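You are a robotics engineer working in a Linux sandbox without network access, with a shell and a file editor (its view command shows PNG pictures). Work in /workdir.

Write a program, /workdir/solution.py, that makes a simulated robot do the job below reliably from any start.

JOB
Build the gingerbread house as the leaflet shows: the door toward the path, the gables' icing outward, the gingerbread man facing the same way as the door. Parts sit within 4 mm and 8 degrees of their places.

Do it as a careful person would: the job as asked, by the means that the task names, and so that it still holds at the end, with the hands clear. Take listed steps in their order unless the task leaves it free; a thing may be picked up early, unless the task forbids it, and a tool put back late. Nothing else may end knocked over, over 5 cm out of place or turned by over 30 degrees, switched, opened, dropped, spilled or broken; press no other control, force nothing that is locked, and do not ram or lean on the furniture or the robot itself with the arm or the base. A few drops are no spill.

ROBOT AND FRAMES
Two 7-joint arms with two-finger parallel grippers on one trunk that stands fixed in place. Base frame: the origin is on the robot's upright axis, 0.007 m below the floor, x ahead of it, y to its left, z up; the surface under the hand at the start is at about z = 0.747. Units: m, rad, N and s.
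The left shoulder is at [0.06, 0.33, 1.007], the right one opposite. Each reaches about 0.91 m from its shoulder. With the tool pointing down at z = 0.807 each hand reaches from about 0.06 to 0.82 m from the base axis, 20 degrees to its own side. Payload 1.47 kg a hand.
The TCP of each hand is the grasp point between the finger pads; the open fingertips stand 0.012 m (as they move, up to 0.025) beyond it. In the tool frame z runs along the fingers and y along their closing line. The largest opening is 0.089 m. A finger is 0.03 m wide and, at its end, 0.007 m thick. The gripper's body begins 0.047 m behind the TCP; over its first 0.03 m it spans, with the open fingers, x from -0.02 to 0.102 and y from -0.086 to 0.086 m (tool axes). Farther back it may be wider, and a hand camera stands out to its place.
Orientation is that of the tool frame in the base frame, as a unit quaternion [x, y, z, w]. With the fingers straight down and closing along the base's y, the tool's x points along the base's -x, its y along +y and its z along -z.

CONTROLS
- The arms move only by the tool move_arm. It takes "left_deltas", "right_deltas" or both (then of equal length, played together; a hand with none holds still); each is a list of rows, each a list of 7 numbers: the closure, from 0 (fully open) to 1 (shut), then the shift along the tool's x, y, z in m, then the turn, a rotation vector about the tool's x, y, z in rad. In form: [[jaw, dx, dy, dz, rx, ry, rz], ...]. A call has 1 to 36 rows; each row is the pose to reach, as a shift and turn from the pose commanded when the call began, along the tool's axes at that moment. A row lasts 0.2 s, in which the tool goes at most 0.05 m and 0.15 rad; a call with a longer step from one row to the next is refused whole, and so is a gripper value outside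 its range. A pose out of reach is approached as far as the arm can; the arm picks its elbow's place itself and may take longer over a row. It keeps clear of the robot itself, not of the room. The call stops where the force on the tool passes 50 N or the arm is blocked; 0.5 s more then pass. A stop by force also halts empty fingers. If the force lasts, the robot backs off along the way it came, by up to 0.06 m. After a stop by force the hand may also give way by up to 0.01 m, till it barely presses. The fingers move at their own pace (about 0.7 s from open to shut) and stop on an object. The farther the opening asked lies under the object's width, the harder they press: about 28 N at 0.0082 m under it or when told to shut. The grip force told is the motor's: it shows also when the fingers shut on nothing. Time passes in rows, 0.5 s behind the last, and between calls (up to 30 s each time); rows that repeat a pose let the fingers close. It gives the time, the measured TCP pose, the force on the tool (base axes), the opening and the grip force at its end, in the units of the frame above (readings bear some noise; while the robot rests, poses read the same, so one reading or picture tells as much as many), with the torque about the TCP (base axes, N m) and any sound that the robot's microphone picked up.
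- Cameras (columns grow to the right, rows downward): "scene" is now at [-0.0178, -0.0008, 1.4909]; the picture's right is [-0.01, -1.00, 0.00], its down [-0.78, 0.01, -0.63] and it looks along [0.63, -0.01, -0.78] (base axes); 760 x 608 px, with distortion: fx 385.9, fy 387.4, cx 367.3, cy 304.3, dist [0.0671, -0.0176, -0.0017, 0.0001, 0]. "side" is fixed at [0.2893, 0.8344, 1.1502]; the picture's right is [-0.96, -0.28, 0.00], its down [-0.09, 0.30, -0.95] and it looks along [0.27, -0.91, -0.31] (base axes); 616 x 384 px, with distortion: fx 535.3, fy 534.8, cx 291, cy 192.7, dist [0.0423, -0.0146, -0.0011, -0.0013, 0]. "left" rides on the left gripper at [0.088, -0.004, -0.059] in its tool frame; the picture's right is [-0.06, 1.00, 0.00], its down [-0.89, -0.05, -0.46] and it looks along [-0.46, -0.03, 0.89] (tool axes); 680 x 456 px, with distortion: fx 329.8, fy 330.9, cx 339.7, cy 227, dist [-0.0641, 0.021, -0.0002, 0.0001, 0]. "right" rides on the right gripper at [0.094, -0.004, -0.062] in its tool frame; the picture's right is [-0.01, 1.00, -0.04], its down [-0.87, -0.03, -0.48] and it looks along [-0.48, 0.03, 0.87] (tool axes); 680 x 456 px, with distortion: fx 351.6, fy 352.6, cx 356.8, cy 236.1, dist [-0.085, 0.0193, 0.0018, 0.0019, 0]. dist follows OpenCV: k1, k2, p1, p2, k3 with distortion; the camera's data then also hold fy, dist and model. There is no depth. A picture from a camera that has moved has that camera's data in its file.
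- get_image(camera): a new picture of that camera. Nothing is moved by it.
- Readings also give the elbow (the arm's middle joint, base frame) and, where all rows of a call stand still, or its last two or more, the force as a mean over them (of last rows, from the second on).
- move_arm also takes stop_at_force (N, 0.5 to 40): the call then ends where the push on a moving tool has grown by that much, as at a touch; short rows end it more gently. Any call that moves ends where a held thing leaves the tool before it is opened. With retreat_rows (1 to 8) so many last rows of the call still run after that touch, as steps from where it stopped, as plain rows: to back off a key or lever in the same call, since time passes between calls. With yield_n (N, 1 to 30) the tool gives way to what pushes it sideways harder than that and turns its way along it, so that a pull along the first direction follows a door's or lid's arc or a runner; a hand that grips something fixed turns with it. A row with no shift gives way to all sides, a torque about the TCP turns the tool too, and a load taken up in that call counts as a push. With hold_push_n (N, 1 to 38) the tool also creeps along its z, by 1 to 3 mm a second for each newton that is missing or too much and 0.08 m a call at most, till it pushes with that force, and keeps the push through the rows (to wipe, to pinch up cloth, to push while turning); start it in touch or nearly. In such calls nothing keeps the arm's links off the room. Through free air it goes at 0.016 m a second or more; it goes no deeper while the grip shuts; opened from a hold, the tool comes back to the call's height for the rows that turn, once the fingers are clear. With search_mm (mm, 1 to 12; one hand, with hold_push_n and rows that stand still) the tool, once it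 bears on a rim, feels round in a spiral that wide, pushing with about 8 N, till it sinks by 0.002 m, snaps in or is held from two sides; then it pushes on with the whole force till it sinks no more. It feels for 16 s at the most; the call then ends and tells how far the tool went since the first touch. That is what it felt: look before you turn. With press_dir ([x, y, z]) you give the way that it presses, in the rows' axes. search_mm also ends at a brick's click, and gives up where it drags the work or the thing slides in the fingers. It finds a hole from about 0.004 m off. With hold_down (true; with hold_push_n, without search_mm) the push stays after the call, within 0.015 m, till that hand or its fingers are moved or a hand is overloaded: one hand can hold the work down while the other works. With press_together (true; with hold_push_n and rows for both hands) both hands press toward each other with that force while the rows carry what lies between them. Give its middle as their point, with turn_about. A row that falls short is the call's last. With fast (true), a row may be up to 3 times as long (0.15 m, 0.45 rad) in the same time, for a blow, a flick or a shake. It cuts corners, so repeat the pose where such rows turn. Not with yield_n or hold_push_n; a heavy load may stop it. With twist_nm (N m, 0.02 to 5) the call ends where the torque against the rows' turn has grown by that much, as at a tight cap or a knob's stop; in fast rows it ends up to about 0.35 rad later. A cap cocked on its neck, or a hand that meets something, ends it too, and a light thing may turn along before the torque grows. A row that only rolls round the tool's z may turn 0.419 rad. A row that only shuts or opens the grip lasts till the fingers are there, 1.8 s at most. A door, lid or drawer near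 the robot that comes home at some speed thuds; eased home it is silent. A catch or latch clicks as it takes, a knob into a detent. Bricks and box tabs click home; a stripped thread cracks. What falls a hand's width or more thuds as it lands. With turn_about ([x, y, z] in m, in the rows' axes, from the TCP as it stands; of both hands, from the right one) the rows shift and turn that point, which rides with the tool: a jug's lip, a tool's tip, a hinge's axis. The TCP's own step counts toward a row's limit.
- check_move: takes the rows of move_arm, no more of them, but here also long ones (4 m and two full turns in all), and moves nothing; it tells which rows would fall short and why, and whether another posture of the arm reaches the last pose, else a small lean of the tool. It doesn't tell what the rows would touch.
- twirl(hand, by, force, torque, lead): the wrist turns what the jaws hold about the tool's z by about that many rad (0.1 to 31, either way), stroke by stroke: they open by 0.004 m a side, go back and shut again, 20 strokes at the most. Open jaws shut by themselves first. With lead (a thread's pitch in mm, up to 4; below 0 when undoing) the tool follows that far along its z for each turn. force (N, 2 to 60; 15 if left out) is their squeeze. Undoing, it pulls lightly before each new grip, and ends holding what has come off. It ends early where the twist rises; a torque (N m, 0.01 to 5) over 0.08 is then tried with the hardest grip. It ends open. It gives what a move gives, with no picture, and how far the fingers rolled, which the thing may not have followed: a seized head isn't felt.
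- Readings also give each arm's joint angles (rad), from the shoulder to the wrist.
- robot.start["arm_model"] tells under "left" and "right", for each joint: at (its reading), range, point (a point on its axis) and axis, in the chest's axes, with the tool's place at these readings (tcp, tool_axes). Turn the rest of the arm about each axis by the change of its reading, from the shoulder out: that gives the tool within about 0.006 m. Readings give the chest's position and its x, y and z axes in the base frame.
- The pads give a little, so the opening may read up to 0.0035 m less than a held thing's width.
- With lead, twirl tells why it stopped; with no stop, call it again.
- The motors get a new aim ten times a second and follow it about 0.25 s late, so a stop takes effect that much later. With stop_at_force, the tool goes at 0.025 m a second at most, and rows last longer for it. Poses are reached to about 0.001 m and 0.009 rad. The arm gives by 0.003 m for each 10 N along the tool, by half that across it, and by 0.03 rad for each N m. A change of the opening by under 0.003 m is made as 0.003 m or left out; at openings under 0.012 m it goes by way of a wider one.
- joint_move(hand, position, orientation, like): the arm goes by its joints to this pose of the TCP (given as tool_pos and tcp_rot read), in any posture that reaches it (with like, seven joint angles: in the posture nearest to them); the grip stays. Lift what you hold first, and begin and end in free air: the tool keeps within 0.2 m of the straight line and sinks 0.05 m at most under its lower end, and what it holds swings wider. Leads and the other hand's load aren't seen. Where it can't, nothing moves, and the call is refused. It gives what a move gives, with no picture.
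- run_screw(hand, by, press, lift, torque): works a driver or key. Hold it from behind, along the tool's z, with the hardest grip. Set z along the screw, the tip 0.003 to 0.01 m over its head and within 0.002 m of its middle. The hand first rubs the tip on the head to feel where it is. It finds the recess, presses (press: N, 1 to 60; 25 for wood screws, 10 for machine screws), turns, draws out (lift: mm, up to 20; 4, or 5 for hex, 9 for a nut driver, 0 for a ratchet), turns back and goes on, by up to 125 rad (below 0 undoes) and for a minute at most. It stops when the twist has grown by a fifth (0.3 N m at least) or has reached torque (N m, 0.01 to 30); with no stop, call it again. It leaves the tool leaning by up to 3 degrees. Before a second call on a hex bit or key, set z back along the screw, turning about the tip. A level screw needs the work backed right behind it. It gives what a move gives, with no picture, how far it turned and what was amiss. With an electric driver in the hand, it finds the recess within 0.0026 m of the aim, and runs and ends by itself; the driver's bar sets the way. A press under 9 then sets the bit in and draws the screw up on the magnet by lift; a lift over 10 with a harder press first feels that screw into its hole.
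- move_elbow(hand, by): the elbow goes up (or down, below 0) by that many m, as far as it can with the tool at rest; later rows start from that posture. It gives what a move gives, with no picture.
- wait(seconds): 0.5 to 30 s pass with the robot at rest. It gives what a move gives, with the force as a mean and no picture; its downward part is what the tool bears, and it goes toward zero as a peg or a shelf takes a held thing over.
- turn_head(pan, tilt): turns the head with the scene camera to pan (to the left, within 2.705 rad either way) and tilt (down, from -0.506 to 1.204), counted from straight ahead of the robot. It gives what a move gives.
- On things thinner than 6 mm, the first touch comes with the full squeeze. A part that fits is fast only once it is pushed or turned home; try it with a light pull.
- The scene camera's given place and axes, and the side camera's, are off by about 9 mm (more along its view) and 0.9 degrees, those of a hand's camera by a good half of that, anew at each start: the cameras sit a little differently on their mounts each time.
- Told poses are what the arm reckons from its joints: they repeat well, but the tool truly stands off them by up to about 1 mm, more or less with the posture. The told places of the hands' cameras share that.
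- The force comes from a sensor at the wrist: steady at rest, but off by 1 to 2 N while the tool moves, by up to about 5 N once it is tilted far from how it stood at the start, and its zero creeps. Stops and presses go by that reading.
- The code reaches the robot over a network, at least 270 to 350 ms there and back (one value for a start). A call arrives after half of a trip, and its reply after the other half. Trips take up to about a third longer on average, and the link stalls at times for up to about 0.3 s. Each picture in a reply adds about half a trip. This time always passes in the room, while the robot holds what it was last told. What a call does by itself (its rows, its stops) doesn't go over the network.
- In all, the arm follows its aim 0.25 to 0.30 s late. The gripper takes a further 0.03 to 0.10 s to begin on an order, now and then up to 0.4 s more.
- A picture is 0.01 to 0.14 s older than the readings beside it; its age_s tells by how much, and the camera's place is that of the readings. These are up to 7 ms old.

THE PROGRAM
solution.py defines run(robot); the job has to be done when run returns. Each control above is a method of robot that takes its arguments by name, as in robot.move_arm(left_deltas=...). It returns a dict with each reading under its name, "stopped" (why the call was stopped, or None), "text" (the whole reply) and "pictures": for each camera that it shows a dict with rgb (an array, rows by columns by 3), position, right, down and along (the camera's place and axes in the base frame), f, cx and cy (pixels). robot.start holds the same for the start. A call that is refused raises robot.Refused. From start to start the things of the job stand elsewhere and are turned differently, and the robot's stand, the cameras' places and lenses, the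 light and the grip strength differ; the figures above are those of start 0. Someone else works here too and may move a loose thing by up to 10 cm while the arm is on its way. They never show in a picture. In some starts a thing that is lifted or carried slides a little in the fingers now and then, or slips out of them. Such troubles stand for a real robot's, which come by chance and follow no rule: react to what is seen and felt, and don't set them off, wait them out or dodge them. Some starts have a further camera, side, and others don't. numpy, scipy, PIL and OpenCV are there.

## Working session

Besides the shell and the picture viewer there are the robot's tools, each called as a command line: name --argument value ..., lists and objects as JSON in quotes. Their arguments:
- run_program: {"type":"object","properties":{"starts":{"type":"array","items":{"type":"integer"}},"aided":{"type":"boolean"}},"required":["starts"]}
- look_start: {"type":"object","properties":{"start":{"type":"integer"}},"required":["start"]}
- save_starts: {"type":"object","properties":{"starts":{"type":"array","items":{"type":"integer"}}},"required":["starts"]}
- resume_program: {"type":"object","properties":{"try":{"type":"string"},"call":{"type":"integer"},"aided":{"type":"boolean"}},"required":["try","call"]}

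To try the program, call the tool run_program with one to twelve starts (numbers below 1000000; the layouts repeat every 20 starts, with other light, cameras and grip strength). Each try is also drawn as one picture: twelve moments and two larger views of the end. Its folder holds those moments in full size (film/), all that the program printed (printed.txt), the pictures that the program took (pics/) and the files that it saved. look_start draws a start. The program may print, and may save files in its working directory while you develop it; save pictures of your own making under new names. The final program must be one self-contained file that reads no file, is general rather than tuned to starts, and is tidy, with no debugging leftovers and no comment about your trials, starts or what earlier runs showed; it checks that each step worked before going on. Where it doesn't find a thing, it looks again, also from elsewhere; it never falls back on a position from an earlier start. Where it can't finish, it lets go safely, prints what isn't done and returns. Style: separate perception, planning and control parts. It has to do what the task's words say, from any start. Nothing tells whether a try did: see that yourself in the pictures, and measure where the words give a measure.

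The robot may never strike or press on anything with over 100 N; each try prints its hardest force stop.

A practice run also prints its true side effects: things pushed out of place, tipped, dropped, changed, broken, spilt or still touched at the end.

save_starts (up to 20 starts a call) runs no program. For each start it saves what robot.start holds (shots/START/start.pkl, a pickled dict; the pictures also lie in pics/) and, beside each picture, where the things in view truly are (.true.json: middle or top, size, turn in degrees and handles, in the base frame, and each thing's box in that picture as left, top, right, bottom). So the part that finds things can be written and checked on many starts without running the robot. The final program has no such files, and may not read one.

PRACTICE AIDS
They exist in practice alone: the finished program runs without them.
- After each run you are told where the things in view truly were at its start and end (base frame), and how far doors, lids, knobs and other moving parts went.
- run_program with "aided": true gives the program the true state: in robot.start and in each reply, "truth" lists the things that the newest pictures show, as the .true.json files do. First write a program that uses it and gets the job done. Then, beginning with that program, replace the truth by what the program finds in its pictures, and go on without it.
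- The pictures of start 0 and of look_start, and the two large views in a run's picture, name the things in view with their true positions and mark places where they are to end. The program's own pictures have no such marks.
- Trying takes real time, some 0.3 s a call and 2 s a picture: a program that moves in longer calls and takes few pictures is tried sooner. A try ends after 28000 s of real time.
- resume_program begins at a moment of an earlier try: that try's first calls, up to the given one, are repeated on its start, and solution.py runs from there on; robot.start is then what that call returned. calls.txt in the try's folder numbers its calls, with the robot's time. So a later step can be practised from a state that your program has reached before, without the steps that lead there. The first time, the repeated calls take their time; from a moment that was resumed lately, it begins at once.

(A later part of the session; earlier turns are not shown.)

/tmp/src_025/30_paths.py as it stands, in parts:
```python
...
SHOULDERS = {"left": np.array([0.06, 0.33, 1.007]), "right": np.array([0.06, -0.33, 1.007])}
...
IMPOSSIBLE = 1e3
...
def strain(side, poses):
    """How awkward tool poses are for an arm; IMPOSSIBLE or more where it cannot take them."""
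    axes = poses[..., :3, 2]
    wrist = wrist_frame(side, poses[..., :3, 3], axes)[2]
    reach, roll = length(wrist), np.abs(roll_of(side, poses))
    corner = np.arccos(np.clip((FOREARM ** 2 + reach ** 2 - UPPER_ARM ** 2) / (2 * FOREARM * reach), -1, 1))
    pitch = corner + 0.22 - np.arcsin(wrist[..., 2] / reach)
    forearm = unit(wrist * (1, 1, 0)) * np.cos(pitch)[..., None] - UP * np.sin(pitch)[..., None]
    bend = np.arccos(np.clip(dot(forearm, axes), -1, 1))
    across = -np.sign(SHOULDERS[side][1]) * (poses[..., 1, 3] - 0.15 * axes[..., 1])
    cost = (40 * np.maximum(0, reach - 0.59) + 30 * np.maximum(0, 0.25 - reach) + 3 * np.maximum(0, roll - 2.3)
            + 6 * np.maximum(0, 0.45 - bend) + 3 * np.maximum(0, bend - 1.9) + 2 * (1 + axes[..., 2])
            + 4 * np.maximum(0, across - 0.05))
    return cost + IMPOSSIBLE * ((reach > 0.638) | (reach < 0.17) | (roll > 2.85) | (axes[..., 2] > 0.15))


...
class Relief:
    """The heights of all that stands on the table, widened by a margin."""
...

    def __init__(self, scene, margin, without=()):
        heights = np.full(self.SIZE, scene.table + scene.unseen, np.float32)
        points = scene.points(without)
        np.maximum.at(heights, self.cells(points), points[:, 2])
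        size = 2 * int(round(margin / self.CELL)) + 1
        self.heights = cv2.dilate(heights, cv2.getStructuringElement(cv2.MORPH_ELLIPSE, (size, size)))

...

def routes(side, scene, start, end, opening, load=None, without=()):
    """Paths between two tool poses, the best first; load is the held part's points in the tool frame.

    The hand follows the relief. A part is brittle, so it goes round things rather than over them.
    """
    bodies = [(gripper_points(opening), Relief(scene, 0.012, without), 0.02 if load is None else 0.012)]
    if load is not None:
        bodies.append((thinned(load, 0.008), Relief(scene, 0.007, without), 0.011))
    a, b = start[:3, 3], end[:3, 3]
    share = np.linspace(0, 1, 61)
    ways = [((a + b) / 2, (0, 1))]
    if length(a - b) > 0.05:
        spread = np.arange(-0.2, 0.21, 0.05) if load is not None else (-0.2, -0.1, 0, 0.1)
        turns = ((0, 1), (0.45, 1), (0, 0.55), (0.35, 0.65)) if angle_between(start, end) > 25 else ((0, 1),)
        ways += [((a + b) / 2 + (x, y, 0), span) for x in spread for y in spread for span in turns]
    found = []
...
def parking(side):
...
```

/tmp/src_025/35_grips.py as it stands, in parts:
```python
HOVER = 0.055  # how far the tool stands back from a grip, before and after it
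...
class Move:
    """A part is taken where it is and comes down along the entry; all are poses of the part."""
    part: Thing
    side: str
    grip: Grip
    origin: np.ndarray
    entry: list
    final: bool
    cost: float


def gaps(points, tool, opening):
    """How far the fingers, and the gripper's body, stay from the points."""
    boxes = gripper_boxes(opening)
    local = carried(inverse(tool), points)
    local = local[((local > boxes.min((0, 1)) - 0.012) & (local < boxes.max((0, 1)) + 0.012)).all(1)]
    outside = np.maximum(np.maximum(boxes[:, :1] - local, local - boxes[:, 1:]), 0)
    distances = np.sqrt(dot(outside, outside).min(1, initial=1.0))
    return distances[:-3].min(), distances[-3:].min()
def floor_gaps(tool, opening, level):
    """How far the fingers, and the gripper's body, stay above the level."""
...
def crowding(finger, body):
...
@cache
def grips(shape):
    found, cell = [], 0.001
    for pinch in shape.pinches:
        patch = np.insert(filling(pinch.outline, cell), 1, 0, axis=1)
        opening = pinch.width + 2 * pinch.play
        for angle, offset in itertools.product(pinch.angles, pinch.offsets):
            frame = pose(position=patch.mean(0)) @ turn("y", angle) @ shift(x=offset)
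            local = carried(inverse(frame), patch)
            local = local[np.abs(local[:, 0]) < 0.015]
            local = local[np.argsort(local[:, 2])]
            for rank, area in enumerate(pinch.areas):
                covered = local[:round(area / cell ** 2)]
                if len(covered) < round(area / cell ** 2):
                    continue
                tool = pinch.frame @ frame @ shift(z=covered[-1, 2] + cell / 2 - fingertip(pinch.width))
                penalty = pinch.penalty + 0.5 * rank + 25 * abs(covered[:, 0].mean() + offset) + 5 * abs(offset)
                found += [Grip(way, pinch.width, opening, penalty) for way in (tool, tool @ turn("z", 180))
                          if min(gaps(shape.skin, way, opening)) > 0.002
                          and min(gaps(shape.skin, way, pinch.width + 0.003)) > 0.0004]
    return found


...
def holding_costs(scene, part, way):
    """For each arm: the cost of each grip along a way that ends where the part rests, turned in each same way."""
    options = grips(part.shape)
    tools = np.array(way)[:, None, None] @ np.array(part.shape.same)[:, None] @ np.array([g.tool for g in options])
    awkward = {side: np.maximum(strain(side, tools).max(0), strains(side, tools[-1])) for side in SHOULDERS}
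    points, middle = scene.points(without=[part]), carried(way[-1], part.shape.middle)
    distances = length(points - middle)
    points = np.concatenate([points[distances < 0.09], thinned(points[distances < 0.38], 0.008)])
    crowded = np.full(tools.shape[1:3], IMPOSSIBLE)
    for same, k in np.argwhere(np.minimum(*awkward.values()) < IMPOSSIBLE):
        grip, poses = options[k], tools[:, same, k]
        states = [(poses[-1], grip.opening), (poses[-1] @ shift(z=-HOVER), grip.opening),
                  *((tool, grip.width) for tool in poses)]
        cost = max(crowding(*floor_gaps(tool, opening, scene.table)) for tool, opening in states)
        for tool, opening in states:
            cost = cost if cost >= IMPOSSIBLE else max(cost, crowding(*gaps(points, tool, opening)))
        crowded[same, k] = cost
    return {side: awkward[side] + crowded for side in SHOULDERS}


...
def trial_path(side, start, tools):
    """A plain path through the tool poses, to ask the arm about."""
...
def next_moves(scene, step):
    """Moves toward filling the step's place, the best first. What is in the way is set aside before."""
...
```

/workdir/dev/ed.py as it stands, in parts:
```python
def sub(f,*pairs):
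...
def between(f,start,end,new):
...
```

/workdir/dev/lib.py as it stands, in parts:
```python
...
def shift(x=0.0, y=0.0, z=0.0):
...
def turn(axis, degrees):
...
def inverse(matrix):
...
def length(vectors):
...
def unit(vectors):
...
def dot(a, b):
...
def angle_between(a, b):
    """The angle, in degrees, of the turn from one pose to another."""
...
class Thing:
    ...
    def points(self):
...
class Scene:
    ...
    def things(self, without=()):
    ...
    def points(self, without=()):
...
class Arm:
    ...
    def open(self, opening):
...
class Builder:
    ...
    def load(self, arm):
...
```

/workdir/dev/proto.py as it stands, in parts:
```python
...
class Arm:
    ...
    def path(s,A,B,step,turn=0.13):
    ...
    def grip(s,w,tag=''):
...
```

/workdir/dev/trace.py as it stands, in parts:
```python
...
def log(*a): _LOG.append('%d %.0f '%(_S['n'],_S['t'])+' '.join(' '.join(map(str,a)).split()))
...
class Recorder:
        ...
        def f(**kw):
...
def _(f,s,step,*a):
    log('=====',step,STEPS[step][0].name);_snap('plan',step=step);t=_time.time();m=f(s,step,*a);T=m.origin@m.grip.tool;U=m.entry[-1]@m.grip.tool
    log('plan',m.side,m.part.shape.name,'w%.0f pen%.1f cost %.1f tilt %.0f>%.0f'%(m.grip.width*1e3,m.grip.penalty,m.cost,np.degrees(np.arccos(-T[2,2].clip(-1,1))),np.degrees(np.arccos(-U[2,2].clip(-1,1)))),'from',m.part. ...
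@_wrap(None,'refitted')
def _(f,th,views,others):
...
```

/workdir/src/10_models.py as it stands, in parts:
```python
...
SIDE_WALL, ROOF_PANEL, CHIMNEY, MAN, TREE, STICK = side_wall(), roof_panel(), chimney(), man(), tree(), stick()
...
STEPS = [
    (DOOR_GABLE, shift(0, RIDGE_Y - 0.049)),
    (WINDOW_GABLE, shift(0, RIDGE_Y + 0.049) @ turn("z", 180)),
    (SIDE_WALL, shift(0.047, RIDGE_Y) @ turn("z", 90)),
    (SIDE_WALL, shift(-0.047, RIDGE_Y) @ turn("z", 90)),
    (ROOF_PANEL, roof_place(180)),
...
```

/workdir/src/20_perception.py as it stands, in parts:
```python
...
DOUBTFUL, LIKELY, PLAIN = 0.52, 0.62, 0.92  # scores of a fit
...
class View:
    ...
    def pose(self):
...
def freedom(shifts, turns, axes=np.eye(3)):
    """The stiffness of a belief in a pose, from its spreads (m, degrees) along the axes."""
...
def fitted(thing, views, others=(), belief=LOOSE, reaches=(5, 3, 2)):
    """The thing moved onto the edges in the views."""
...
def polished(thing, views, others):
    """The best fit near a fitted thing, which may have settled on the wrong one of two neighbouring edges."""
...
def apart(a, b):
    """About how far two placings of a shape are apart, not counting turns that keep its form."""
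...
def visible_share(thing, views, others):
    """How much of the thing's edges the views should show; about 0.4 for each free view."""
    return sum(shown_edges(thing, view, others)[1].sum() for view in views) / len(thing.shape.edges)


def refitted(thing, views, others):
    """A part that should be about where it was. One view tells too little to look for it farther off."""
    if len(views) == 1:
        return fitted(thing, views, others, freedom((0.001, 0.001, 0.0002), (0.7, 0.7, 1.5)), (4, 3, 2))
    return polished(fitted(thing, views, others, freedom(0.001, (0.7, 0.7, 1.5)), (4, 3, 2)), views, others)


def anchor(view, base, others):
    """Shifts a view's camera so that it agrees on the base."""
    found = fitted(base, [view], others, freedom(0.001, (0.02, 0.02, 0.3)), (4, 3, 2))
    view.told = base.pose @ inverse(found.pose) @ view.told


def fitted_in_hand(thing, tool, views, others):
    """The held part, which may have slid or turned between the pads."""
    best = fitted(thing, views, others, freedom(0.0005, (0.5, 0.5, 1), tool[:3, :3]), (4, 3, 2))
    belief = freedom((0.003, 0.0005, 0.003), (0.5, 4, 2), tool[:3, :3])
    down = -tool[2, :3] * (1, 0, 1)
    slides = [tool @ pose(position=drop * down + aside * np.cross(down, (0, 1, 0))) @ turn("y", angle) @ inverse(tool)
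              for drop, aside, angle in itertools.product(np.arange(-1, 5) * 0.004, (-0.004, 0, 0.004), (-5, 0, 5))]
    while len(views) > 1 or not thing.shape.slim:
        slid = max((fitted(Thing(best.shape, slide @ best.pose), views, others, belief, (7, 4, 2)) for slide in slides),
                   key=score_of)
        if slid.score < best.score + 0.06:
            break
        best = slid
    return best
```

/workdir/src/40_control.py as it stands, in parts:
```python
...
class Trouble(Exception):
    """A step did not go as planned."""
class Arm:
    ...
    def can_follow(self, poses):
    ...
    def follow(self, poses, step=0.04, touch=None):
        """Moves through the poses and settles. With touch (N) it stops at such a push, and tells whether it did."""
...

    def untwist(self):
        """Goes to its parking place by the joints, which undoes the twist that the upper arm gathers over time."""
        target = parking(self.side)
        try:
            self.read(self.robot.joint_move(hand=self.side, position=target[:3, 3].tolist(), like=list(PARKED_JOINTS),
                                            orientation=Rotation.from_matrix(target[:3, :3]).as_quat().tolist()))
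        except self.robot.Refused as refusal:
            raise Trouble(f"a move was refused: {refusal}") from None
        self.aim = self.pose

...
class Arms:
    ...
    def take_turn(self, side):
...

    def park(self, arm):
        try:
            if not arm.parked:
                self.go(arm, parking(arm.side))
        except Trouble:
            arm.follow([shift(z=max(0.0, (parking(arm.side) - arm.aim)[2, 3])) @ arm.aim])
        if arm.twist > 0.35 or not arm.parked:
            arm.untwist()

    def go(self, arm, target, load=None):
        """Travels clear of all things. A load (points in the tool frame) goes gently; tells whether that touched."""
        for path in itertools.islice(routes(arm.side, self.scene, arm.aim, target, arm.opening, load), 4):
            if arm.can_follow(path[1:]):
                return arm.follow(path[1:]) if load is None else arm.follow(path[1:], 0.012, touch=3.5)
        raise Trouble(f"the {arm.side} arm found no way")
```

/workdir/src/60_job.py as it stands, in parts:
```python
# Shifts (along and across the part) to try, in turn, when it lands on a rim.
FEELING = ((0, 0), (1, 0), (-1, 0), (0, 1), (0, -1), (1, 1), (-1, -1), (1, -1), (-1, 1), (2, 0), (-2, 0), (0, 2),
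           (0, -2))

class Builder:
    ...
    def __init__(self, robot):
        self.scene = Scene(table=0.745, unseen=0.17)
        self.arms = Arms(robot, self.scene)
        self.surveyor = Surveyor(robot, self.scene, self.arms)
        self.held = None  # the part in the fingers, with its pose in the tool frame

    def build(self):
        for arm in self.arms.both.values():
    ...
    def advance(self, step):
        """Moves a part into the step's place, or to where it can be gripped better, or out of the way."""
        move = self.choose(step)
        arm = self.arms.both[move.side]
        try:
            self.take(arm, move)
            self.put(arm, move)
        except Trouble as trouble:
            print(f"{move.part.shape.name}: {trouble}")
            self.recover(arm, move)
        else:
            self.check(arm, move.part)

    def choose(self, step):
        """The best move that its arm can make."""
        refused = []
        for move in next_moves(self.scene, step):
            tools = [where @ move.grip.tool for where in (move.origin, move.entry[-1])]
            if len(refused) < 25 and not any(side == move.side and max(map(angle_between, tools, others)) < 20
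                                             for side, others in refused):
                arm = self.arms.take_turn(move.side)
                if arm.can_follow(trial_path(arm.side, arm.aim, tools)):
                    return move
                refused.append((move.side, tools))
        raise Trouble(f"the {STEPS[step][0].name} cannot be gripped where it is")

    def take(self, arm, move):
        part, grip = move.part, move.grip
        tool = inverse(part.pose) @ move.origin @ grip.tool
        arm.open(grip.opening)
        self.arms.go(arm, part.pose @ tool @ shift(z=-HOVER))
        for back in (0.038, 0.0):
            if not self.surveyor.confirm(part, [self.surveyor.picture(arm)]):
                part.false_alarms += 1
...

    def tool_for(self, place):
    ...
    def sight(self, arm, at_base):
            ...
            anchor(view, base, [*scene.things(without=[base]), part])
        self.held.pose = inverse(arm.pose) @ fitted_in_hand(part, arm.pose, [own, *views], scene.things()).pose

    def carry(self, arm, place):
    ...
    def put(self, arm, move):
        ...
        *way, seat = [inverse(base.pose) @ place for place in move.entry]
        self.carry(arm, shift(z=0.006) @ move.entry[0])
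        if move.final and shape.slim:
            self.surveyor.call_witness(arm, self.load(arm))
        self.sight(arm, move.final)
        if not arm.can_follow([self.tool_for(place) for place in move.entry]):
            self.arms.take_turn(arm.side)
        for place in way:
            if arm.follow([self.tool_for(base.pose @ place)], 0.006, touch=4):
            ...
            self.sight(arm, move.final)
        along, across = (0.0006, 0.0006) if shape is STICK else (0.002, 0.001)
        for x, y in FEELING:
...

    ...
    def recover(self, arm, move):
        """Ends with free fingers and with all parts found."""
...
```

```bash
cd /workdir; p(){ awk -v a=$2 -v b=$3 '$1>=a && $1<=b' runs/$1/log.txt | grep -v -e ' stage ' -e ' anchor ' | cut -c1-170; echo; }; p 026_start6 299 443 | grep -v 'refit.* 8 '; p 026_start9 184 240;  p 026_start3 1123 1148
```

```text
299 594 fixture house base 8 0.85 [-0.1 -0.4 -0.5][-0. 0. -0.2]
299 594 scan [ 516.1 -149.2 750.2] 8 lost []
299 594 ===== 3 side wall
302 608 untwist right q[-2.3 1.2 2.4 2.2 -0.7 1.9 -1. ] > [-0.6 -0.6 -0. 2.3 -0. 1.5 -1.8]
303 608 plan left side wall w8 pen0.0 cost 0.0 tilt 0>0 from [380.3 145.6 792.2] 12s q[-0.6 -0.6 -0. 2.3 -0. 1.5 -1.8]
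306 615 refit side wall 1 0.83 [-0.3 -0.2 0. ][ 0. -0. 1.] T-me [ 0.7 -0.5 -1.2] tilt 0/0.2
308 618 refit side wall 1 0.81 [-0.1 -0.1 0. ][0.2 0. 0.2] T-me [ 0.8 -0.4 -1.2] tilt 0/0.1
310 623 close True 0.0072 22.0
313 631 carry TOUCHED [432.7 100.3 848.3]
318 640 hand 2 0.30 [-2. -0.2 6.5][ 0.2 4.9 -0.7] T-me [ 1.2 12.7 -27.1] tilt 23/4.8
322 651 carry TOUCHED [436.2 100. 848.9]
327 659 hand 2 0.25 [-3.5 0.1 2.3][-0.1 1.4 -0.3] T-me [ 2.6 14.9 -30. ] tilt 27/5.1
331 671 !! stopped in row 3 (left hand): the held thing left the tool; the commanded pose is now the measured one []
331 671 TROUBLE the part slipped out of the fingers
360 715 fixture house base 8 1.16 [ 0.8 -0.9 0. ][ 0. -0. -0.1]
360 715 fixture rack board 8 1.05 [ 5.6 27.3 -0.1][ 0.1 0. -24.2]
360 715 scan [444.5 90.6 750.2] 8 lost ['gingerbread man', 'tree']
360 715 found tree [347.1 147.7 794.3] up [0.0, -0.01, 1.0] 1.17 1.17
360 715 found gingerbread man [380.7 224.7 791.6] up [-0.0, -0.0, 1.0] 1.02 33.84
360 715 found side wall [429.8 110.1 772.1] up [-0.0, 1.0, 0.0] 0.91 607.57
360 715 ===== 3 side wall
361 715 plan left side wall w68 pen1.7 cost 11.1 tilt 75>15 from [429.8 110.1 772.1] REGRIP [374. 30. 794.2] 21s q[ 0.3 -0. 0.4 2.1 -0.1 1.1 -2. ]
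366 751 refit side wall 1 1.02 [ 0.1 -0. 0.2][ 0.1 0.1 -0.5] T-me [ 1.4 -0. -0.1] tilt 90/89.9
368 754 refit side wall 1 1.04 [ 0.2 -0. -0.2][ 0.1 0.2 -0. ] T-me [ 1.2 -0. 0.1] tilt 90/90.0
370 759 close True 0.0667 10.5
373 771 carry ok [340.7 10.4 863.1]
374 771 hand 1 0.91 [-0. -0. 0.1][ 0.2 -0.2 -0. ] T-me [ 0.9 -0.5 -0.6] tilt 89/89.3
377 773 hand 1 0.90 [-0. -0. 0.][ 0. -0.1 0. ] T-me [ 0.9 0.2 -0.4] tilt 90/89.8
379 780 lower -0.5 err [ 0.5 0.1 -0.2][-0.1 -0.1 -0. ] q[ 0.3 0.2 0.7 2.2 -0.4 1. -0.4]
385 789 base True 1.19 [0.2 0.3 0. ][ 0. -0. -0.]
385 789 refit side wall 2 0.80 [0.4 0.2 0.2][0.9 0.1 0.2] T-me [ 1.8 -0.2 -1.2] tilt 90/90.1
385 789 icing False 64.7 [64.7, -5.7]
385 789 refit tree 2 1.26 [ 0.3 -0.4 0. ][0.2 0. 0.2] T-me [ 0.4 -0.3 -0.4] tilt 0/0.4
385 789 ===== 3 side wall
388 796 plan right side wall w8 pen0.7 cost 2.3 tilt 75>15 from [339.8 29.8 793.8] 8s q[-0.6 -0.6 -0. 2.3 -0. 1.5 -1.8]
391 806 refit side wall 1 0.69 [-0. 0.4 -0.1][-0.1 -0. -0.1] T-me [ 1.8 -0.6 -1.1] tilt 90/90.1
393 809 refit side wall 1 0.68 [-0. -0. -0.1][ 0.2 -0. 0. ] T-me [ 1.8 -0.5 -1. ] tilt 90/90.0
395 814 close True 0.0067 11.0
397 816 veto right row 3: the arm would meet the robot's body q[-0.2 -1.5 2. 2.5 0.2 0.3 1.8]
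398 816 veto right row 4: the arm would meet the robot's body q[-0.2 -1.5 2. 2.5 0.2 0.3 1.8]
399 816 veto right row 3: the arm would meet the robot's body q[-0.2 -1.5 2. 2.5 0.2 0.3 1.8]
400 816 veto right row 4: the arm would meet the robot's body q[-0.2 -1.5 2. 2.5 0.2 0.3 1.8]
400 816 TROUBLE the right arm found no way
402 816 veto right row 11: the arm would meet the robot's body q[-0.2 -1.5 2. 2.5 0.2 0.3 1.8]
403 816 veto right row 11: the arm would meet the robot's body q[-0.2 -1.5 2. 2.5 0.2 0.3 1.8]
406 832 carry ok [338.3 29.7 847.9]
407 832 hand 1 0.38 [0.1 0.2 0.1][ 0.1 -0.1 -0.6] T-me [0.9 0.1 0.1] tilt 0/0.3
410 834 hand 1 0.60 [-0. 0.1 0.1][-0.2 -0. -0.1] T-me [ 0.9 0.1 -0. ] tilt 0/0.4
412 841 lower -1.5 err [-0.3 0.5 -1.5][ 0.1 0.1 -0.2] q[-1.2 -0.2 2.1 2.4 -0.1 0.5 -2.1]
418 857 untwist right q[-2.3 1.2 2.4 2.2 -0.7 1.9 -1. ] > [-0.6 -0.6 -0. 2.3 -0. 1.5 -1.8]
443 896 fixture rack board 8 1.19 [-0.2 0.2 0. ][ 0. -0. -0.]
443 896 scan [340. 30. 750.2] 8 lost []
443 896 ===== 3 side wall

184 388 lower 12.2 err [-0.7 0.9 12.2][0.4 0.2 0. ] q[ 0.6 0.7 0.2 1.5 -0.1 0.9 0.7]
187 389 base True 0.83 [-0. 0.2 0. ][-0. -0. -0.]
187 389 hand 2 0.94 [ 0. -0.1 0. ][-0.1 -0.1 0. ] T-me [0.7 0. 1. ] tilt 1/0.3
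189 395 lower 10.8 err [-0.2 -1. 10.8][ 0. -0. 0.] q[ 0.6 0.7 0.1 1.5 -0.1 0.9 0.7]
192 397 base True 0.87 [-0.2 -0.2 0. ][-0. -0. -0.]
192 397 hand 2 0.97 [-0. -0. -0.][-0.1 0. -0. ] T-me [-0.2 -0.1 1.1] tilt 1/0.3
194 402 lower 12.1 err [ 0.6 0.6 12.1][ 0.1 -0. 0.1] q[ 0.6 0.7 0.1 1.5 -0.1 0.9 0.7]
197 404 base True 0.84 [0.1 0.1 0. ][-0. -0. -0.]
197 404 hand 2 1.02 [-0. -0. -0.][-0.1 0. -0. ] T-me [ 0.2 -0.2 1.3] tilt 1/0.3
199 410 lower 11.9 err [-0.4 0.5 11.9][0. 0.1 0. ] q[ 0.6 0.7 0.1 1.5 -0.1 0.9 0.7]
202 411 base True 0.84 [-0.1 -0.1 0. ][-0. -0. 0.]
202 411 hand 2 0.99 [-0.1 -0.1 0.1][-0.1 0. -0. ] T-me [-0.2 -0.2 1. ] tilt 1/0.3
204 419 lower 0.3 err [-0.5 -0.5 0.3][-0. 0. -0.1] q[ 0.6 0.7 0.1 1.5 -0.1 0.9 0.7]
212 433 base True 0.99 [-0. -1. 0.][0. 0. 0.2]
212 433 refit side wall 2 0.91 [-0.4 -0.3 -0.6][ 0.1 0.1 -0.1] T-me [-0.7 -0.5 1.5] tilt 0/0.1
212 433 icing False 59.6 [59.6, -6.4]
212 433 refit door gable 2 1.02 [ 0.2 -0.4 0.7][-0.1 -0.1 0.1] T-me [-0.8 0.3 1.8] tilt 0/0.2
212 433 refit window gable 2 0.79 [-1. -4.1 -3.1][ 6.5 2.8 -0.1] T-me [ 1.4 -0.2 5.1] tilt 6/7.0
215 441 untwist left q[ 0. -0.7 -0.4 2.3 -0.3 1.5 -1.5] > [-0.6 -0.6 -0. 2.3 -0. 1.5 -1.8]
239 474 fixture house base 8 1.11 [0.4 0.9 0.2][-0. 0. 0.]
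239 474 refit door gable 8 1.05 [-0.1 -0.4 1. ][ 0.1 0.1 -0.2] T-me [-1. -0.5 1.4] tilt 0/0.0
239 474 refit window gable 8 1.00 [ 0.1 -4.3 0.4][5.2 0.1 0.2] T-me [0.9 0.4 1.3] tilt 6/5.1
239 474 refit side wall 8 1.00 [-0.5 -0.2 0.6][-0.1 0. 0. ] T-me [ 0.7 -0.7 0.7] tilt 0/0.1
239 474 scan [543.3 -60.5 730.4] 8 lost []
239 474 ===== 1 window gable

1123 2298 plan right roof panel w19 pen0.8 cost 7.5 tilt 49>41 from [514.2 -33.8 851.5] REGRIP [ 565. -181.5 816.6] 7s q[-0.5 -0.7 0.7 2.6 0.5 0.9 1.7]
1127 2315 refit roof panel 1 0.64 [-1.2 0.3 -0.9][-0.2 0. 0.1] T-me [ 0.2 0.9 -0.4] tilt 35/35.1
1129 2318 refit roof panel 1 0.69 [-0.4 -0.1 -0.4][-0.1 0.4 -0.2] T-me [ 0.6 1. -0. ] tilt 35/35.4
1131 2323 close True 0.0183 13.1
1134 2340 TROUBLE the right arm was held up
1135 2341 !! None [] OOR
1135 2341 TROUBLE the right arm was held up
1138 2346 !! None [] OOR
1138 2346 TROUBLE the right arm was held up
1139 2346 veto right row 1: joint 1, 6 at its end q[-3.1 -1.3 2.8 0.7 -2.3 -1.7 1.5]
1140 2346 veto right row 1: joint 1, 6 at its end q[-3.1 -1.3 2.8 0.7 -2.3 -1.7 1.5]
1141 2346 veto right row 1: joint 1, 6 at its end q[-3.1 -1.3 2.8 0.7 -2.3 -1.7 1.5]
1142 2346 veto right row 1: joint 1, 6 at its end q[-3.1 -1.3 2.8 0.7 -2.3 -1.7 1.5]
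1142 2346 TROUBLE the right arm found no way
1143 2348 !! None [] OOR
1143 2348 TROUBLE the right arm was held up
1143 2348 final [('door', [-0.4, -0.2, -0.6]), ('wind', [-0.1, 0.3, -0.2]), ('side', [2.1, 1.5, -0.1]), ('ging', [-1.8, 1.1, -0.9]), ('tree', [0.4, 0.4, -0.7])]
1144 2348 veto right row 1: joint 1, 6 at its end q[-3.1 -1.2 2.8 0.7 -2.3 -1.7 1.5]
1145 2348 veto right row 1: joint 1, 6 at its end q[-3.1 -1.2 2.8 0.7 -2.3 -1.7 1.5]
1146 2348 veto right row 1: joint 1, 6 at its end q[-3.1 -1.2 2.8 0.7 -2.3 -1.7 1.5]
1147 2348 veto right row 1: joint 1, 6 at its end q[-3.1 -1.2 2.8 0.7 -2.3 -1.7 1.5]
1147 2348 TROUBLE the right arm found no way
1148 2351 !! None [] OOR
1148 2351 TROUBLE the right arm was held up
1148 2351 END real 2648 waiting 2354 pics 302
```

```bash
cd /workdir/dev; cat > /tmp/t.py <<'E'
import pickle,numpy as np
r=pickle.load(open('/workdir/runs/026_start3/rec.pkl','rb'))['rec']
for n,name,kw,rep in r:
    if 1123<=n<=1143:
        rows=kw.get('right_deltas',[])
        print(n,name,len(rows),rep.get('right_joint angles'),rep.get('right_tool_pos'),rep['text'].split('\n')[0][:420] if n in(1133,1134,1135,1139,1143) else '')
s=pickle.load(open('/workdir/shots/3/start.pkl','rb'));print(s['arm_model']['right'])
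print([l for n,name,kw,rep in r if n==1143 for l in rep['text'].split('\n') if 'reach' in l])
E
python3 /tmp/t.py
```

```text
1123 check_move 36 None None 
1124 check_move 36 None None 
1125 move_arm 25 [-0.206, -0.393, 0.785, 2.716, -0.347, 0.129, -0.143] [0.4477, -0.1064, 0.9268] 
1126 move_arm 14 [-0.806, -0.565, 1.367, 2.553, -1.084, -0.091, -0.658] [0.4626, -0.0479, 0.9104] 
1127 get_image 0 None None 
1128 move_arm 6 [-0.941, -0.625, 1.473, 2.517, -1.068, -0.161, -0.637] [0.4748, -0.0451, 0.8997] 
1129 get_image 0 None None 
1130 move_arm 8 [-1.178, -0.744, 1.648, 2.435, -1.012, -0.281, -0.627] [0.5041, -0.0418, 0.8748] 
1131 move_arm 2 [-1.178, -0.745, 1.648, 2.435, -1.012, -0.283, -0.628] [0.5041, -0.0419, 0.8748] 
1132 move_arm 6 [-1.133, -0.637, 1.609, 2.431, -1.058, -0.197, -0.654] [0.5041, -0.0419, 0.8922] 
1133 check_move 23 None None every row is in reach
1134 move_arm 29 [-3.079, -1.26, 2.838, 0.641, -2.34, -1.672, 1.566] [0.561, -0.2158, 0.8477] time: 2339.8
1135 move_arm 4 [-3.079, -1.26, 2.838, 0.641, -2.34, -1.672, 1.566] [0.561, -0.2157, 0.8475] time: 2340.8
1136 move_arm 36 [-3.072, -1.267, 2.826, 0.67, -2.33, -1.649, 1.541] [0.5599, -0.2153, 0.8354] 
1137 move_arm 2 [-3.074, -1.267, 2.826, 0.67, -2.33, -1.649, 1.541] [0.5599, -0.2154, 0.8354] 
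1138 move_arm 7 [-3.075, -1.264, 2.822, 0.67, -2.328, -1.655, 1.539] [0.5601, -0.2172, 0.8378] 
1139 check_move 11 None None right hand would fall short: row 1, 2 (row 1: joint 1, 6 at its end (1 is at the shoulder); short by 0.013 m and 0.0 rad; another posture of the arm reaches the last pose)
1140 check_move 11 None None 
1141 check_move 11 None None 
1142 check_move 13 None None 
1143 move_arm 8 [-3.061, -1.204, 2.805, 0.728, -2.323, -1.658, 1.529] [0.5588, -0.2169, 0.8568] time: 2348.3
{'at': [1.12731, -0.2255, -0.59289, 1.96699, -0.12846, 1.36502, -2.56878], 'range': [[-3.05433, 3.05433], [-2.02458, 2.05949], [-3.05433, 3.05433], [-0.05236, 3.15905], [-3.05433, 3.05433], [-1.65806, 3.10669], [-3.05433, 3.05433]], 'point': [[0.06, -0.33, 0.0], [0.06, -0.33, 0.0], [0.0319, -0.3892, 0.2856], [0.0766, -0.3634, 0.2953], [0.3769, -0.1816, 0.3003], [0.3769, -0.1816, 0.3003], [0.4408, -0.1404, 0.2033]], 'axis': [[0.0, 0.0, 1.0], [-0.9033, 0.4291, 0.0], [-0.096, -0.202, 0.9747], [-0.5155, 0.8478, 0.125], [0.8226, 0.5304, -0.205], [-0.542, 0.8404, -0.0005], [-0.0003, -0.0007, -1.0]], 'slides': [False, False, False, False, False, False, False], 'tcp': [0.4407, -0.1406, 0.0535], 'tool_axes': [[-1.0, 0.0001, 0.0003], [0.0001, 1.0, -0.0007], [-0.0003, -0.0007, -1.0]]}
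['right hand out of reach, approached as far as the arm can: row 1 (row 1: joint 1, 6 at its end (1 is at the shoulder); short by 0.02 m and 0.0 rad)']
```

```bash
cd /workdir; cat > /tmp/e.py <<'E'
import sys; sys.path.insert(0,'/workdir/dev')
from ed import *
sub('src/20_perception.py','for view in views) / len(thing.shape.edges)','for view in views) / len(thing.shape.form.edges)')
between('src/20_perception.py','def refitted(thing','def anchor','''def refitted(thing, views, others):
    """A part that should be about where it was. One view, or a glimpse, tells too little to look farther off."""
    if len(views) == 1:
        return fitted(thing, views, others, freedom((0.001, 0.001, 0.0002), (0.7, 0.7, 1.5)), (7, 4, 2))
    found = fitted(thing, views, others, freedom(0.001, (0.7, 0.7, 1.5)), (4, 3, 2))
    return polished(found, views, others) if visible_share(thing, views, others) > 0.45 else found


''')
between('src/20_perception.py','def fitted_in_hand',None,'''def fitted_in_hand(thing, tool, views, others):
    """The held part, which may have slid or turned between the pads."""
    def slid(drops, asides, angles, reaches):
        down = -tool[2, :3] * (1, 0, 1)
        slides = (pose(position=drop * down + aside * np.cross(down, (0, 1, 0))) @ turn("y", angle)
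                  for drop, aside, angle in itertools.product(drops, asides, angles))
        belief = freedom((0.003, 0.0005, 0.003), (0.5, 4, 2), tool[:3, :3])
        return max((fitted(Thing(best.shape, tool @ slide @ inverse(tool) @ best.pose), views, others, belief, reaches)
                    for slide in slides), key=score_of)

    best = fitted(thing, views, others, freedom(0.0005, (0.5, 0.5, 1), tool[:3, :3]), (4, 3, 2))
    while len(views) > 1 or not thing.shape.slim:
        other = slid(np.arange(-1, 5) * 0.004, (-0.004, 0, 0.004), (-5, 0, 5), (7, 4, 2))
        if other.score < LIKELY:
            farther = slid(np.arange(4) * 0.008, (-0.008, 0, 0.008), range(-48, 49, 8), (12, 7, 4, 2))
            other = farther if farther.score > other.score + 0.2 else other
        if other.score < best.score + 0.06:
            break
        best = other
    return best
''')
sub('src/30_paths.py','Relief(scene, 0.007, without), 0.011))','Relief(scene, 0.009), 0.026))','Relief(scene, 0.012, without)','Relief(scene, 0.012)',
'load=None, without=()):','load=None):','margin, without=()):','margin):','scene.points(without)','scene.points()',
'''A part is brittle, so it goes round things rather than over them.
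''','''A part is brittle, so it goes round things rather than over them,
    with room under it in case it slides down in the fingers.
''',
'''    across = -np.sign(SHOULDERS''','''    raised = dot(axes, unit(wrist * (1, 1, 0))) * np.sin(pitch) + axes[..., 2] * np.cos(pitch)
    across = -np.sign(SHOULDERS''','+ 4 * np.maximum(0, across - 0.05))','+ 4 * np.maximum(0, across - 0.05) + 6 * np.maximum(0, raised + 0.1))')
sub('src/35_grips.py','''        grip, poses = options[k], tools[:, same, k]
        states = [(poses[-1], grip.opening), (poses[-1] @ shift(z=-HOVER), grip.opening),
                  *((tool, grip.width) for tool in poses)]
        cost = max(crowding(*floor_gaps(tool, opening, scene.table)) for tool, opening in states)
        for tool, opening in states:
            cost = cost if cost >= IMPOSSIBLE else max(cost, crowding(*gaps(points, tool, opening)))
        crowded[same, k] = cost
''','''        crowded[same, k] = crowding_along(tools[:, same, k], options[k], points, scene.table)
''','''@cache
def grips(''','''def crowding_along(tools, grip, points, table):
    """The cost of the tightest of the tool poses; at the last one the fingers also open and draw back."""
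    states = [(tools[-1], grip.opening), (tools[-1] @ shift(z=-HOVER), grip.opening),
              *((tool, grip.width) for tool in tools)]
    cost = max(crowding(*floor_gaps(tool, opening, table)) for tool, opening in states)
    for tool, opening in states:
        cost = cost if cost >= IMPOSSIBLE else max(cost, crowding(*gaps(points, tool, opening)))
    return cost


@cache
def grips(''')
between('src/40_control.py','    def park(self','    def go(self','''    def park(self, arm):
        try:
            if not arm.parked:
                self.go(arm, parking(arm.side))
        except Trouble:
            arm.work_upward(parking(arm.side)[2, 3])
        if arm.twist > 0.35 or not arm.parked:
            arm.untwist()

''')
sub('src/40_control.py','''    def untwist(self):''','''    def work_upward(self, height):
        """Rises bit by bit, as far as joints at their ends allow each time."""
        for _ in range(20):
            if self.aim[2, 3] < height - 0.02:
                with suppress(Trouble):
                    self.follow([shift(z=0.04) @ self.aim])

    def untwist(self):''')
sub('src/60_job.py','''((0, 0), (1, 0), (-1, 0), (0, 1), (0, -1), (1, 1), (-1, -1), (1, -1), (-1, 1), (2, 0), (-2, 0), (0, 2),
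           (0, -2))''','''((0, 0), (0, 1), (0, -1), (1, 0), (-1, 0), (1, 1), (-1, -1), (1, -1), (-1, 1), (0, 2), (0, -2), (2, 0),
           (-2, 0))''',
'(0.0006, 0.0006) if shape is STICK else (0.002, 0.001)','{STICK: (0.0006, 0.0006), SIDE_WALL: (0.0004, 0.001)}.get(shape, (0.0015, 0.001))',
'shift(z=0.006) @ move.entry[0]','shift(z=0.02) @ move.entry[0]','if move.final and shape.slim:','if shape.slim:',
'''        if not arm.can_follow([self.tool_for(place) for place in move.entry]):
            self.arms.take_turn(arm.side)
''','''        tools = [self.tool_for(place) for place in move.entry]
        slid = apart(self.held, Thing(shape, inverse(move.grip.tool))) > 0.005
        if move.final and slid and crowding_along(tools, move.grip, self.scene.points(), self.scene.table) >= IMPOSSIBLE:
            raise Trouble("it has slid too far in the fingers")
        if not arm.can_follow(tools):
            self.arms.take_turn(arm.side)
''',
'''        self.held.pose = inverse(arm.pose) @ fitted_in_hand(part, arm.pose, [own, *views], scene.things()).pose
''','''        found = fitted_in_hand(part, arm.pose, [own, *views], scene.things())
        if views and found.score < 0.7 * DOUBTFUL:
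            raise Trouble("it does not show as it was gripped")
        self.held.pose = inverse(arm.pose) @ found.pose
''',
'''        self.held = None  # the part in the fingers, with its pose in the tool frame
''','''        self.held = None  # the part in the fingers, with its pose in the tool frame
        self.failures = []  # moves that went wrong
''',
'''        move = self.choose(step)
        arm =''','''        move = self.choose(step, self.failures) or self.choose(step, [])
        if move is None:
            raise Trouble(f"the {STEPS[step][0].name} cannot be gripped where it is")
        arm =''',
'''            self.recover(arm, move)
''','''            self.failures.append(move)
            self.recover(arm, move)
''')
between('src/60_job.py','    def choose(','    def take(','''    def choose(self, step, avoided):
        """The best move that its arm can make and that is unlike the avoided ones, or None."""
        refused = []
        for move in next_moves(self.scene, step):
            if len(refused) < 25 and not any(map(move.resembles, refused + avoided)):
                arm = self.arms.take_turn(move.side)
                if arm.can_follow(trial_path(arm.side, arm.aim, move.tools)):
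                    return move
                refused.append(move)
        return None

''')
sub('src/35_grips.py','''    final: bool
    cost: float
''','''    final: bool
    cost: float

    @property
    def tools(self):
        return [where @ self.grip.tool for where in (self.origin, self.entry[-1])]

    def resembles(self, other):
        return self.side == other.side and all(angle_between(a, b) < 20 and length((a - b)[:3, 3]) < 0.1
                                               for a, b in zip(self.tools, other.tools))
''')
sub('dev/trace.py','m=f(s,step,*a);T=',"m=f(s,step,*a)\n    if m is None: log('NO MOVE');return m\n    T=")
E
python3 /tmp/e.py; python3 build.py dev/trace.py; cd dev; python3 -c "import lib"; cd ..;  p(){ awk -v a=$2 -v b=$3 '$1>=a && $1<=b' runs/$1/log.txt | grep -v -e ' stage ' -e ' anchor ' -e untwist| cut -c1-200; echo; }; p 026_start1 561 752
```

```text
561 1107 base True 1.16 [ 0.2 0.3 -0. ][ 0. -0. -0.]
561 1107 refit chimney 2 0.85 [0.4 0.1 0.5][-0.1 -0. -0.1] T-me [-0. -0.4 0.4] tilt 2/0.1
561 1107 refit door gable 2 0.58 [-0. 0. -0.1][-0. -0.1 -0.1] T-me [ 0.5 -0.2 -0.1] tilt 0/0.7
561 1107 refit window gable 2 0.92 [-0.4 -0.1 -0.7][0.1 0.4 0.2] T-me [ 0. -0.6 0.4] tilt 0/0.4
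561 1107 refit roof panel 2 0.99 [ 0.5 -0.1 -0.3][ 0. 0.5 -0.1] T-me [-0.3 -0. -0.6] tilt 35/35.4
561 1107 refit roof panel 2 1.05 [-0.4 -0.1 0.5][ 0.1 -0.3 -0.1] T-me [-0.2 0.3 -0.4] tilt 35/35.2
561 1107 ===== 7 gingerbread man
565 1120 plan right gingerbread man w8 pen0.1 cost 1.0 tilt 15>15 from [300.8 295.7 791. ] 11s q[-0.6 -0.6 -0. 2.3 -0. 1.5 -1.8]
569 1128 refit gingerbread man 1 1.08 [-0.2 -0.8 -0. ][ 0.1 -0. 0.3] T-me [-0.4 0.2 1. ] tilt 0/0.2
571 1130 refit gingerbread man 1 1.03 [-0. 0.2 -0. ][-0. 0. 0.] T-me [-0.4 -0. 1. ] tilt 0/0.2
573 1135 close True 0.0076 22.7
577 1160 carry ok [439.3 -57.3 838. ]
581 1165 base True 1.22 [ 0. -0.4 -0. ][-0. -0. -0.1]
581 1165 hand 2 0.90 [ 0.2 -0.2 1. ][ 0.1 -2.2 0.4] T-me [ 0.3 -0.2 0.3] tilt 0/2.5
585 1169 base True 1.25 [-0.3 0.2 -0.1][-0. 0. -0.]
585 1169 hand 2 0.88 [-0. 0. 0.1][ 0. -0.1 0.1] T-me [ 0.8 0.2 -0.3] tilt 2/0.2
588 1173 base True 1.30 [0.2 0. 0. ][ 0. -0. 0.1]
588 1173 hand 2 0.91 [0. 0. 0.1][0.1 0. 0.1] T-me [-0.2 -0.1 -0.3] tilt 2/0.2
590 1180 lower 0.5 err [ 0.9 -0.1 0.4][-0.1 -0.3 0. ] q[-0.4 0.4 1. 2.3 -0.2 0.5 -1.1]
599 1197 base True 1.16 [ 0.1 0.3 -0.2][ 0. 0. -0.]
599 1197 refit gingerbread man 2 0.85 [-0.9 -0.1 -0.6][-0.2 -0.6 -0.9] T-me [0.1 0.4 1.1] tilt 0/0.6
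599 1197 icing False 3.6 [3.6, 0.0]
599 1197 refit roof panel 2 0.90 [-0.3 0.1 0.2][ 0.2 -0.3 -0.1] T-me [0.1 0.1 0.1] tilt 35/35.1
599 1197 ===== 8 tree
602 1208 plan left tree w8 pen0.1 cost 0.6 tilt 15>15 from [298.3 226.8 794. ] 10s q[-0.1 -0.7 -0.3 2.3 -0.2 1.5 -1.6]
606 1214 refit tree 1 1.37 [-0.1 0.1 -0. ][-0. -0.1 -0. ] T-me [0.4 0.1 1. ] tilt 0/0.5
608 1216 refit tree 1 1.44 [-0.1 -0. -0. ][ 0. -0.1 -0. ] T-me [0.5 0.1 1. ] tilt 0/0.5
610 1221 close True 0.0072 22.1
614 1233 carry ok [404.1 165.1 838.6]
618 1238 base True 0.96 [-0.4 0.4 0. ][0. 0. 0.]
618 1238 hand 2 1.16 [-0.2 -0.1 -0.5][ 0.2 0.9 -0.8] T-me [ 0.6 -0.3 0.9] tilt 0/1.0
622 1242 base True 0.89 [-0.3 -0.2 0. ][ 0. 0. -0.]
622 1242 hand 2 1.15 [ 0. 0. -0.][ 0. -0. -0.1] T-me [ 0.7 -0.6 0.3] tilt 1/0.0
625 1246 base True 0.92 [0.2 0.2 0.1][-0. -0. 0.]
625 1246 hand 2 1.22 [ 0.1 -0.1 0. ][-0.2 0.2 0.7] T-me [0.2 0.3 1.1] tilt 1/0.3
627 1254 lower -0.6 err [ 0. 0.4 -0.6][0.3 0.1 0.2] q[-0.3 0. 0.7 2.6 0.5 0.5 1.7]
636 1268 base True 1.10 [0.3 0.1 0.1][-0. -0. 0.1]
636 1268 refit tree 2 0.94 [ 0.4 0.3 -0. ][ 0.1 0. -0.1] T-me [0.8 0.1 0.4] tilt 0/0.1
636 1268 refit door gable 2 0.79 [ 0.2 -0.3 0.3][-0.1 0.2 0.5] T-me [ 0.3 -0.3 -0.4] tilt 0/0.7
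636 1268 refit side wall 2 0.66 [-0.3 -0.1 -0. ][ 0. -0. 0.3] T-me [ 1.3 -0.3 1.2] tilt 0/0.2
636 1268 refit roof panel 2 1.01 [-0.6 0.1 -0.3][ 0.5 -0.1 -0.2] T-me [ 0.6 0.3 -0.6] tilt 35/34.8
636 1268 ===== 9 peppermint stick
641 1291 plan right peppermint stick w12 pen0.0 cost 0.1 tilt 0>0 from [ 434.2 -249.9 784.6] 29s q[-0.6 -0.6 -0. 2.3 -0. 1.5 -1.8]
645 1296 refit peppermint stick 1 1.10 [-0. 0.2 -0. ][-0.1 0.2 -0. ] T-me [-0.2 -0.2 0.4] tilt 0/0.2
647 1299 refit peppermint stick 1 1.08 [ 0.1 -0. -0. ][-0.1 0.2 -0. ] T-me [-0.3 -0.2 0.4] tilt 0/0.4
649 1304 close True 0.0115 14.2
653 1326 carry ok [396.2 86.2 832.3]
657 1330 base True 0.85 [-0.1 -0.5 0. ][ 0. 0. -0.]
657 1330 hand 2 0.73 [ 0.1 -0.3 0.1][ 0. 0. -0.] T-me [0. 0.1 0.2] tilt 1/0.1
661 1334 base True 0.82 [ 0.1 -0.1 -0. ][ 0. 0. -0.]
661 1334 hand 2 0.75 [ 0.1 -0.1 0. ][ 0. -0. -0.] T-me [-0.2 0. 0.8] tilt 1/0.1
663 1340 lower 10.8 err [ 0.1 0.4 10.8][ 0.2 -0.1 -0. ] q[ 0.1 0.6 0.9 1.9 -0.6 0.9 -1.5]
666 1341 base True 0.83 [-0. -0. -0.][0. 0. 0.]
666 1341 hand 2 0.73 [ 0. -0. -0.][-0. -0. -0.] T-me [-0.6 0.6 0.8] tilt 1/0.1
668 1347 lower 12.0 err [-0. 0.2 12. ][ 0.1 0. -0. ] q[ 0.1 0.6 0.9 1.9 -0.6 0.9 -1.5]
671 1348 base True 0.81 [-0.5 0. 0.1][-0. 0. 0.]
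671 1348 hand 2 0.74 [ 0. -0. 0.][-0. -0. -0.] T-me [ 0.6 -0.3 0.7] tilt 1/0.1
673 1354 lower 11.6 err [ 0.9 0.3 11.6][-0. -0.1 -0.2] q[ 0.1 0.6 0.9 1.9 -0.6 0.9 -1.5]
676 1356 base True 0.84 [ 0.3 -0.1 0. ][-0. 0. -0.]
676 1356 hand 2 0.74 [0. 0. 0.][ 0. -0. -0.] T-me [ 0.2 -0. 0.1] tilt 0/0.1
678 1361 lower 11.5 err [ 0.2 -0.3 11.5][-0. -0.1 -0.2] q[ 0.1 0.6 0.9 1.9 -0.6 0.9 -1.5]
681 1363 base True 0.84 [ 0. -0. 0.][-0. 0. -0.]
681 1363 hand 2 0.74 [ 0. -0. -0.][ 0. -0. -0.] T-me [-0. -0.1 0.1] tilt 0/0.2
683 1371 lower -0.5 err [-0.1 -0.2 -0.5][-0.1 0.3 0.3] q[ 0.1 0.6 0.9 1.9 -0.6 0.9 -1.5]
691 1382 base True 0.98 [ 0.2 -0. 0. ][0. 0. 0.]
691 1382 refit peppermint stick 2 1.11 [-0.5 -0.2 -0.5][ 0. -0.2 0. ] T-me [0.5 0.1 0.1] tilt 0/0.2
691 1382 refit door gable 2 0.91 [ 0.4 -0. -0.2][-0. -0. 0.6] T-me [ 0.2 0.1 -0.1] tilt 0/0.7
691 1382 refit tree 2 1.17 [ 0.3 -0.1 -0.2][0. 0. 0.1] T-me [0.5 1. 0.4] tilt 0/0.1
691 1382 ===== 10 peppermint stick
692 1382 plan right peppermint stick w12 pen0.1 cost 0.3 tilt 15>15 from [ 516.4 -258. 784.7] 11s q[-0. -0.2 1.1 2.4 -0.3 0.6 -1.2]
696 1396 refit peppermint stick 1 1.12 [ 0.3 -0.1 -0. ][0.1 0.2 0. ] T-me [-0.7 0.1 0.3] tilt 0/0.1
698 1399 refit peppermint stick 1 1.06 [-0.2 0.2 -0. ][ 0. 0.1 -0. ] T-me [-0.5 -0.1 0.3] tilt 0/0.1
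700 1404 close True 0.0115 17.1
704 1426 carry ok [397. 18.9 832. ]
708 1430 base True 0.78 [-0.1 0.1 -0.1][ 0. 0. -0.]
708 1430 hand 2 0.77 [-1.3 -0.2 1.8][-0.2 -4.6 0.2] T-me [ 1.4 -0.6 -1.3] tilt 0/4.8
712 1435 base True 0.76 [-0.1 0.1 -0.1][0. 0. 0.]
712 1435 hand 2 0.61 [-0. 0. -0.][ 0. 0.1 -0. ] T-me [ 1.7 0.1 -1.2] tilt 4/0.2
714 1442 lower 1.4 err [ 0.3 -0.4 1.5][-0. -0.1 0.1] q[-0. 0.4 0.9 2.2 -0.8 0.8 -1.4]
723 1455 base True 0.96 [ 0.5 0.2 -0.1][ 0. -0. -0.]
723 1455 refit peppermint stick 2 1.10 [-0.3 -0. -0.4][ 0. -0.1 0. ] T-me [-0.5 0. 0.2] tilt 0/0.1
723 1455 refit door gable 2 1.11 [ 0.1 0.4 -0.5][ 0.1 -0.2 0.1] T-me [ 0.1 -0.7 0.4] tilt 0/0.8
723 1455 refit gingerbread man 2 0.99 [ 0.3 -0.2 0.1][-0. -0. 0.5] T-me [-0.3 0.5 0.8] tilt 0/0.6
723 1455 refit peppermint stick 2 1.27 [-0.2 -0. -0.1][ 0. -0.1 0. ] T-me [0.2 0.2 0.4] tilt 0/0.3
750 1495 fixture house base 8 1.03 [ 0.5 0.3 -0.2][-0. 0. -0.2]
750 1495 refit door gable 8 0.79 [ 0.2 -0. 0.1][-0.1 -0. 0.3] T-me [-0.3 -0.5 -0. ] tilt 0/0.6
750 1495 refit window gable 8 0.79 [-0.3 0.1 0.1][ 0.1 -0.1 -0. ] T-me [ 0.9 -0.5 -0.1] tilt 0/0.2
750 1495 refit roof panel 8 0.90 [ 0.1 0. -0.1][ 0. 0.2 -0.1] T-me [ 0.6 0.4 -0.2] tilt 35/35.1
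750 1495 refit roof panel 8 0.91 [-0.2 0.1 0.4][ 0.3 -0. -0.1] T-me [ 0.5 0.3 -0.6] tilt 35/34.9
750 1495 refit chimney 8 0.88 [ 0.4 0.3 -0.1][-0.2 0.4 0.2] T-me [ 0.4 -0.4 0.8] tilt 2/0.5
750 1495 refit gingerbread man 8 0.96 [ 0.1 -0.2 0.2][-0.2 0. 0.4] T-me [-0.5 0.4 0.8] tilt 0/0.7
750 1495 refit tree 8 1.11 [ 0.1 0.1 -0.6][-0.1 0.1 -0.4] T-me [ 0. -0.2 1.1] tilt 0/0.2
750 1495 refit peppermint stick 8 1.01 [ 0. -0. 0.1][ 0.1 0.1 -0. ] T-me [-0.5 0.3 0.4] tilt 0/0.1
750 1495 refit peppermint stick 8 0.87 [0.2 0. 0.1][0.1 0. 0. ] T-me [-1. 0.1 0.3] tilt 0/0.1
750 1495 scan [488. 63.9 748.2] 8 lost []
750 1495 final [('door', [0.4, -0.3, 0.0]), ('wind', [0.3, -0.0, 0.1]), ('side', [-1.0, 0.9, -0.1]), ('side', [1.5, 1.1, -0.9]), ('roof', [0.2, -0.0, -0.2]), ('roof', [0.7, 1.4, -0.5]), ('chim', [-0.8
752 1507 END real 1716 waiting 1508 pics 214
```

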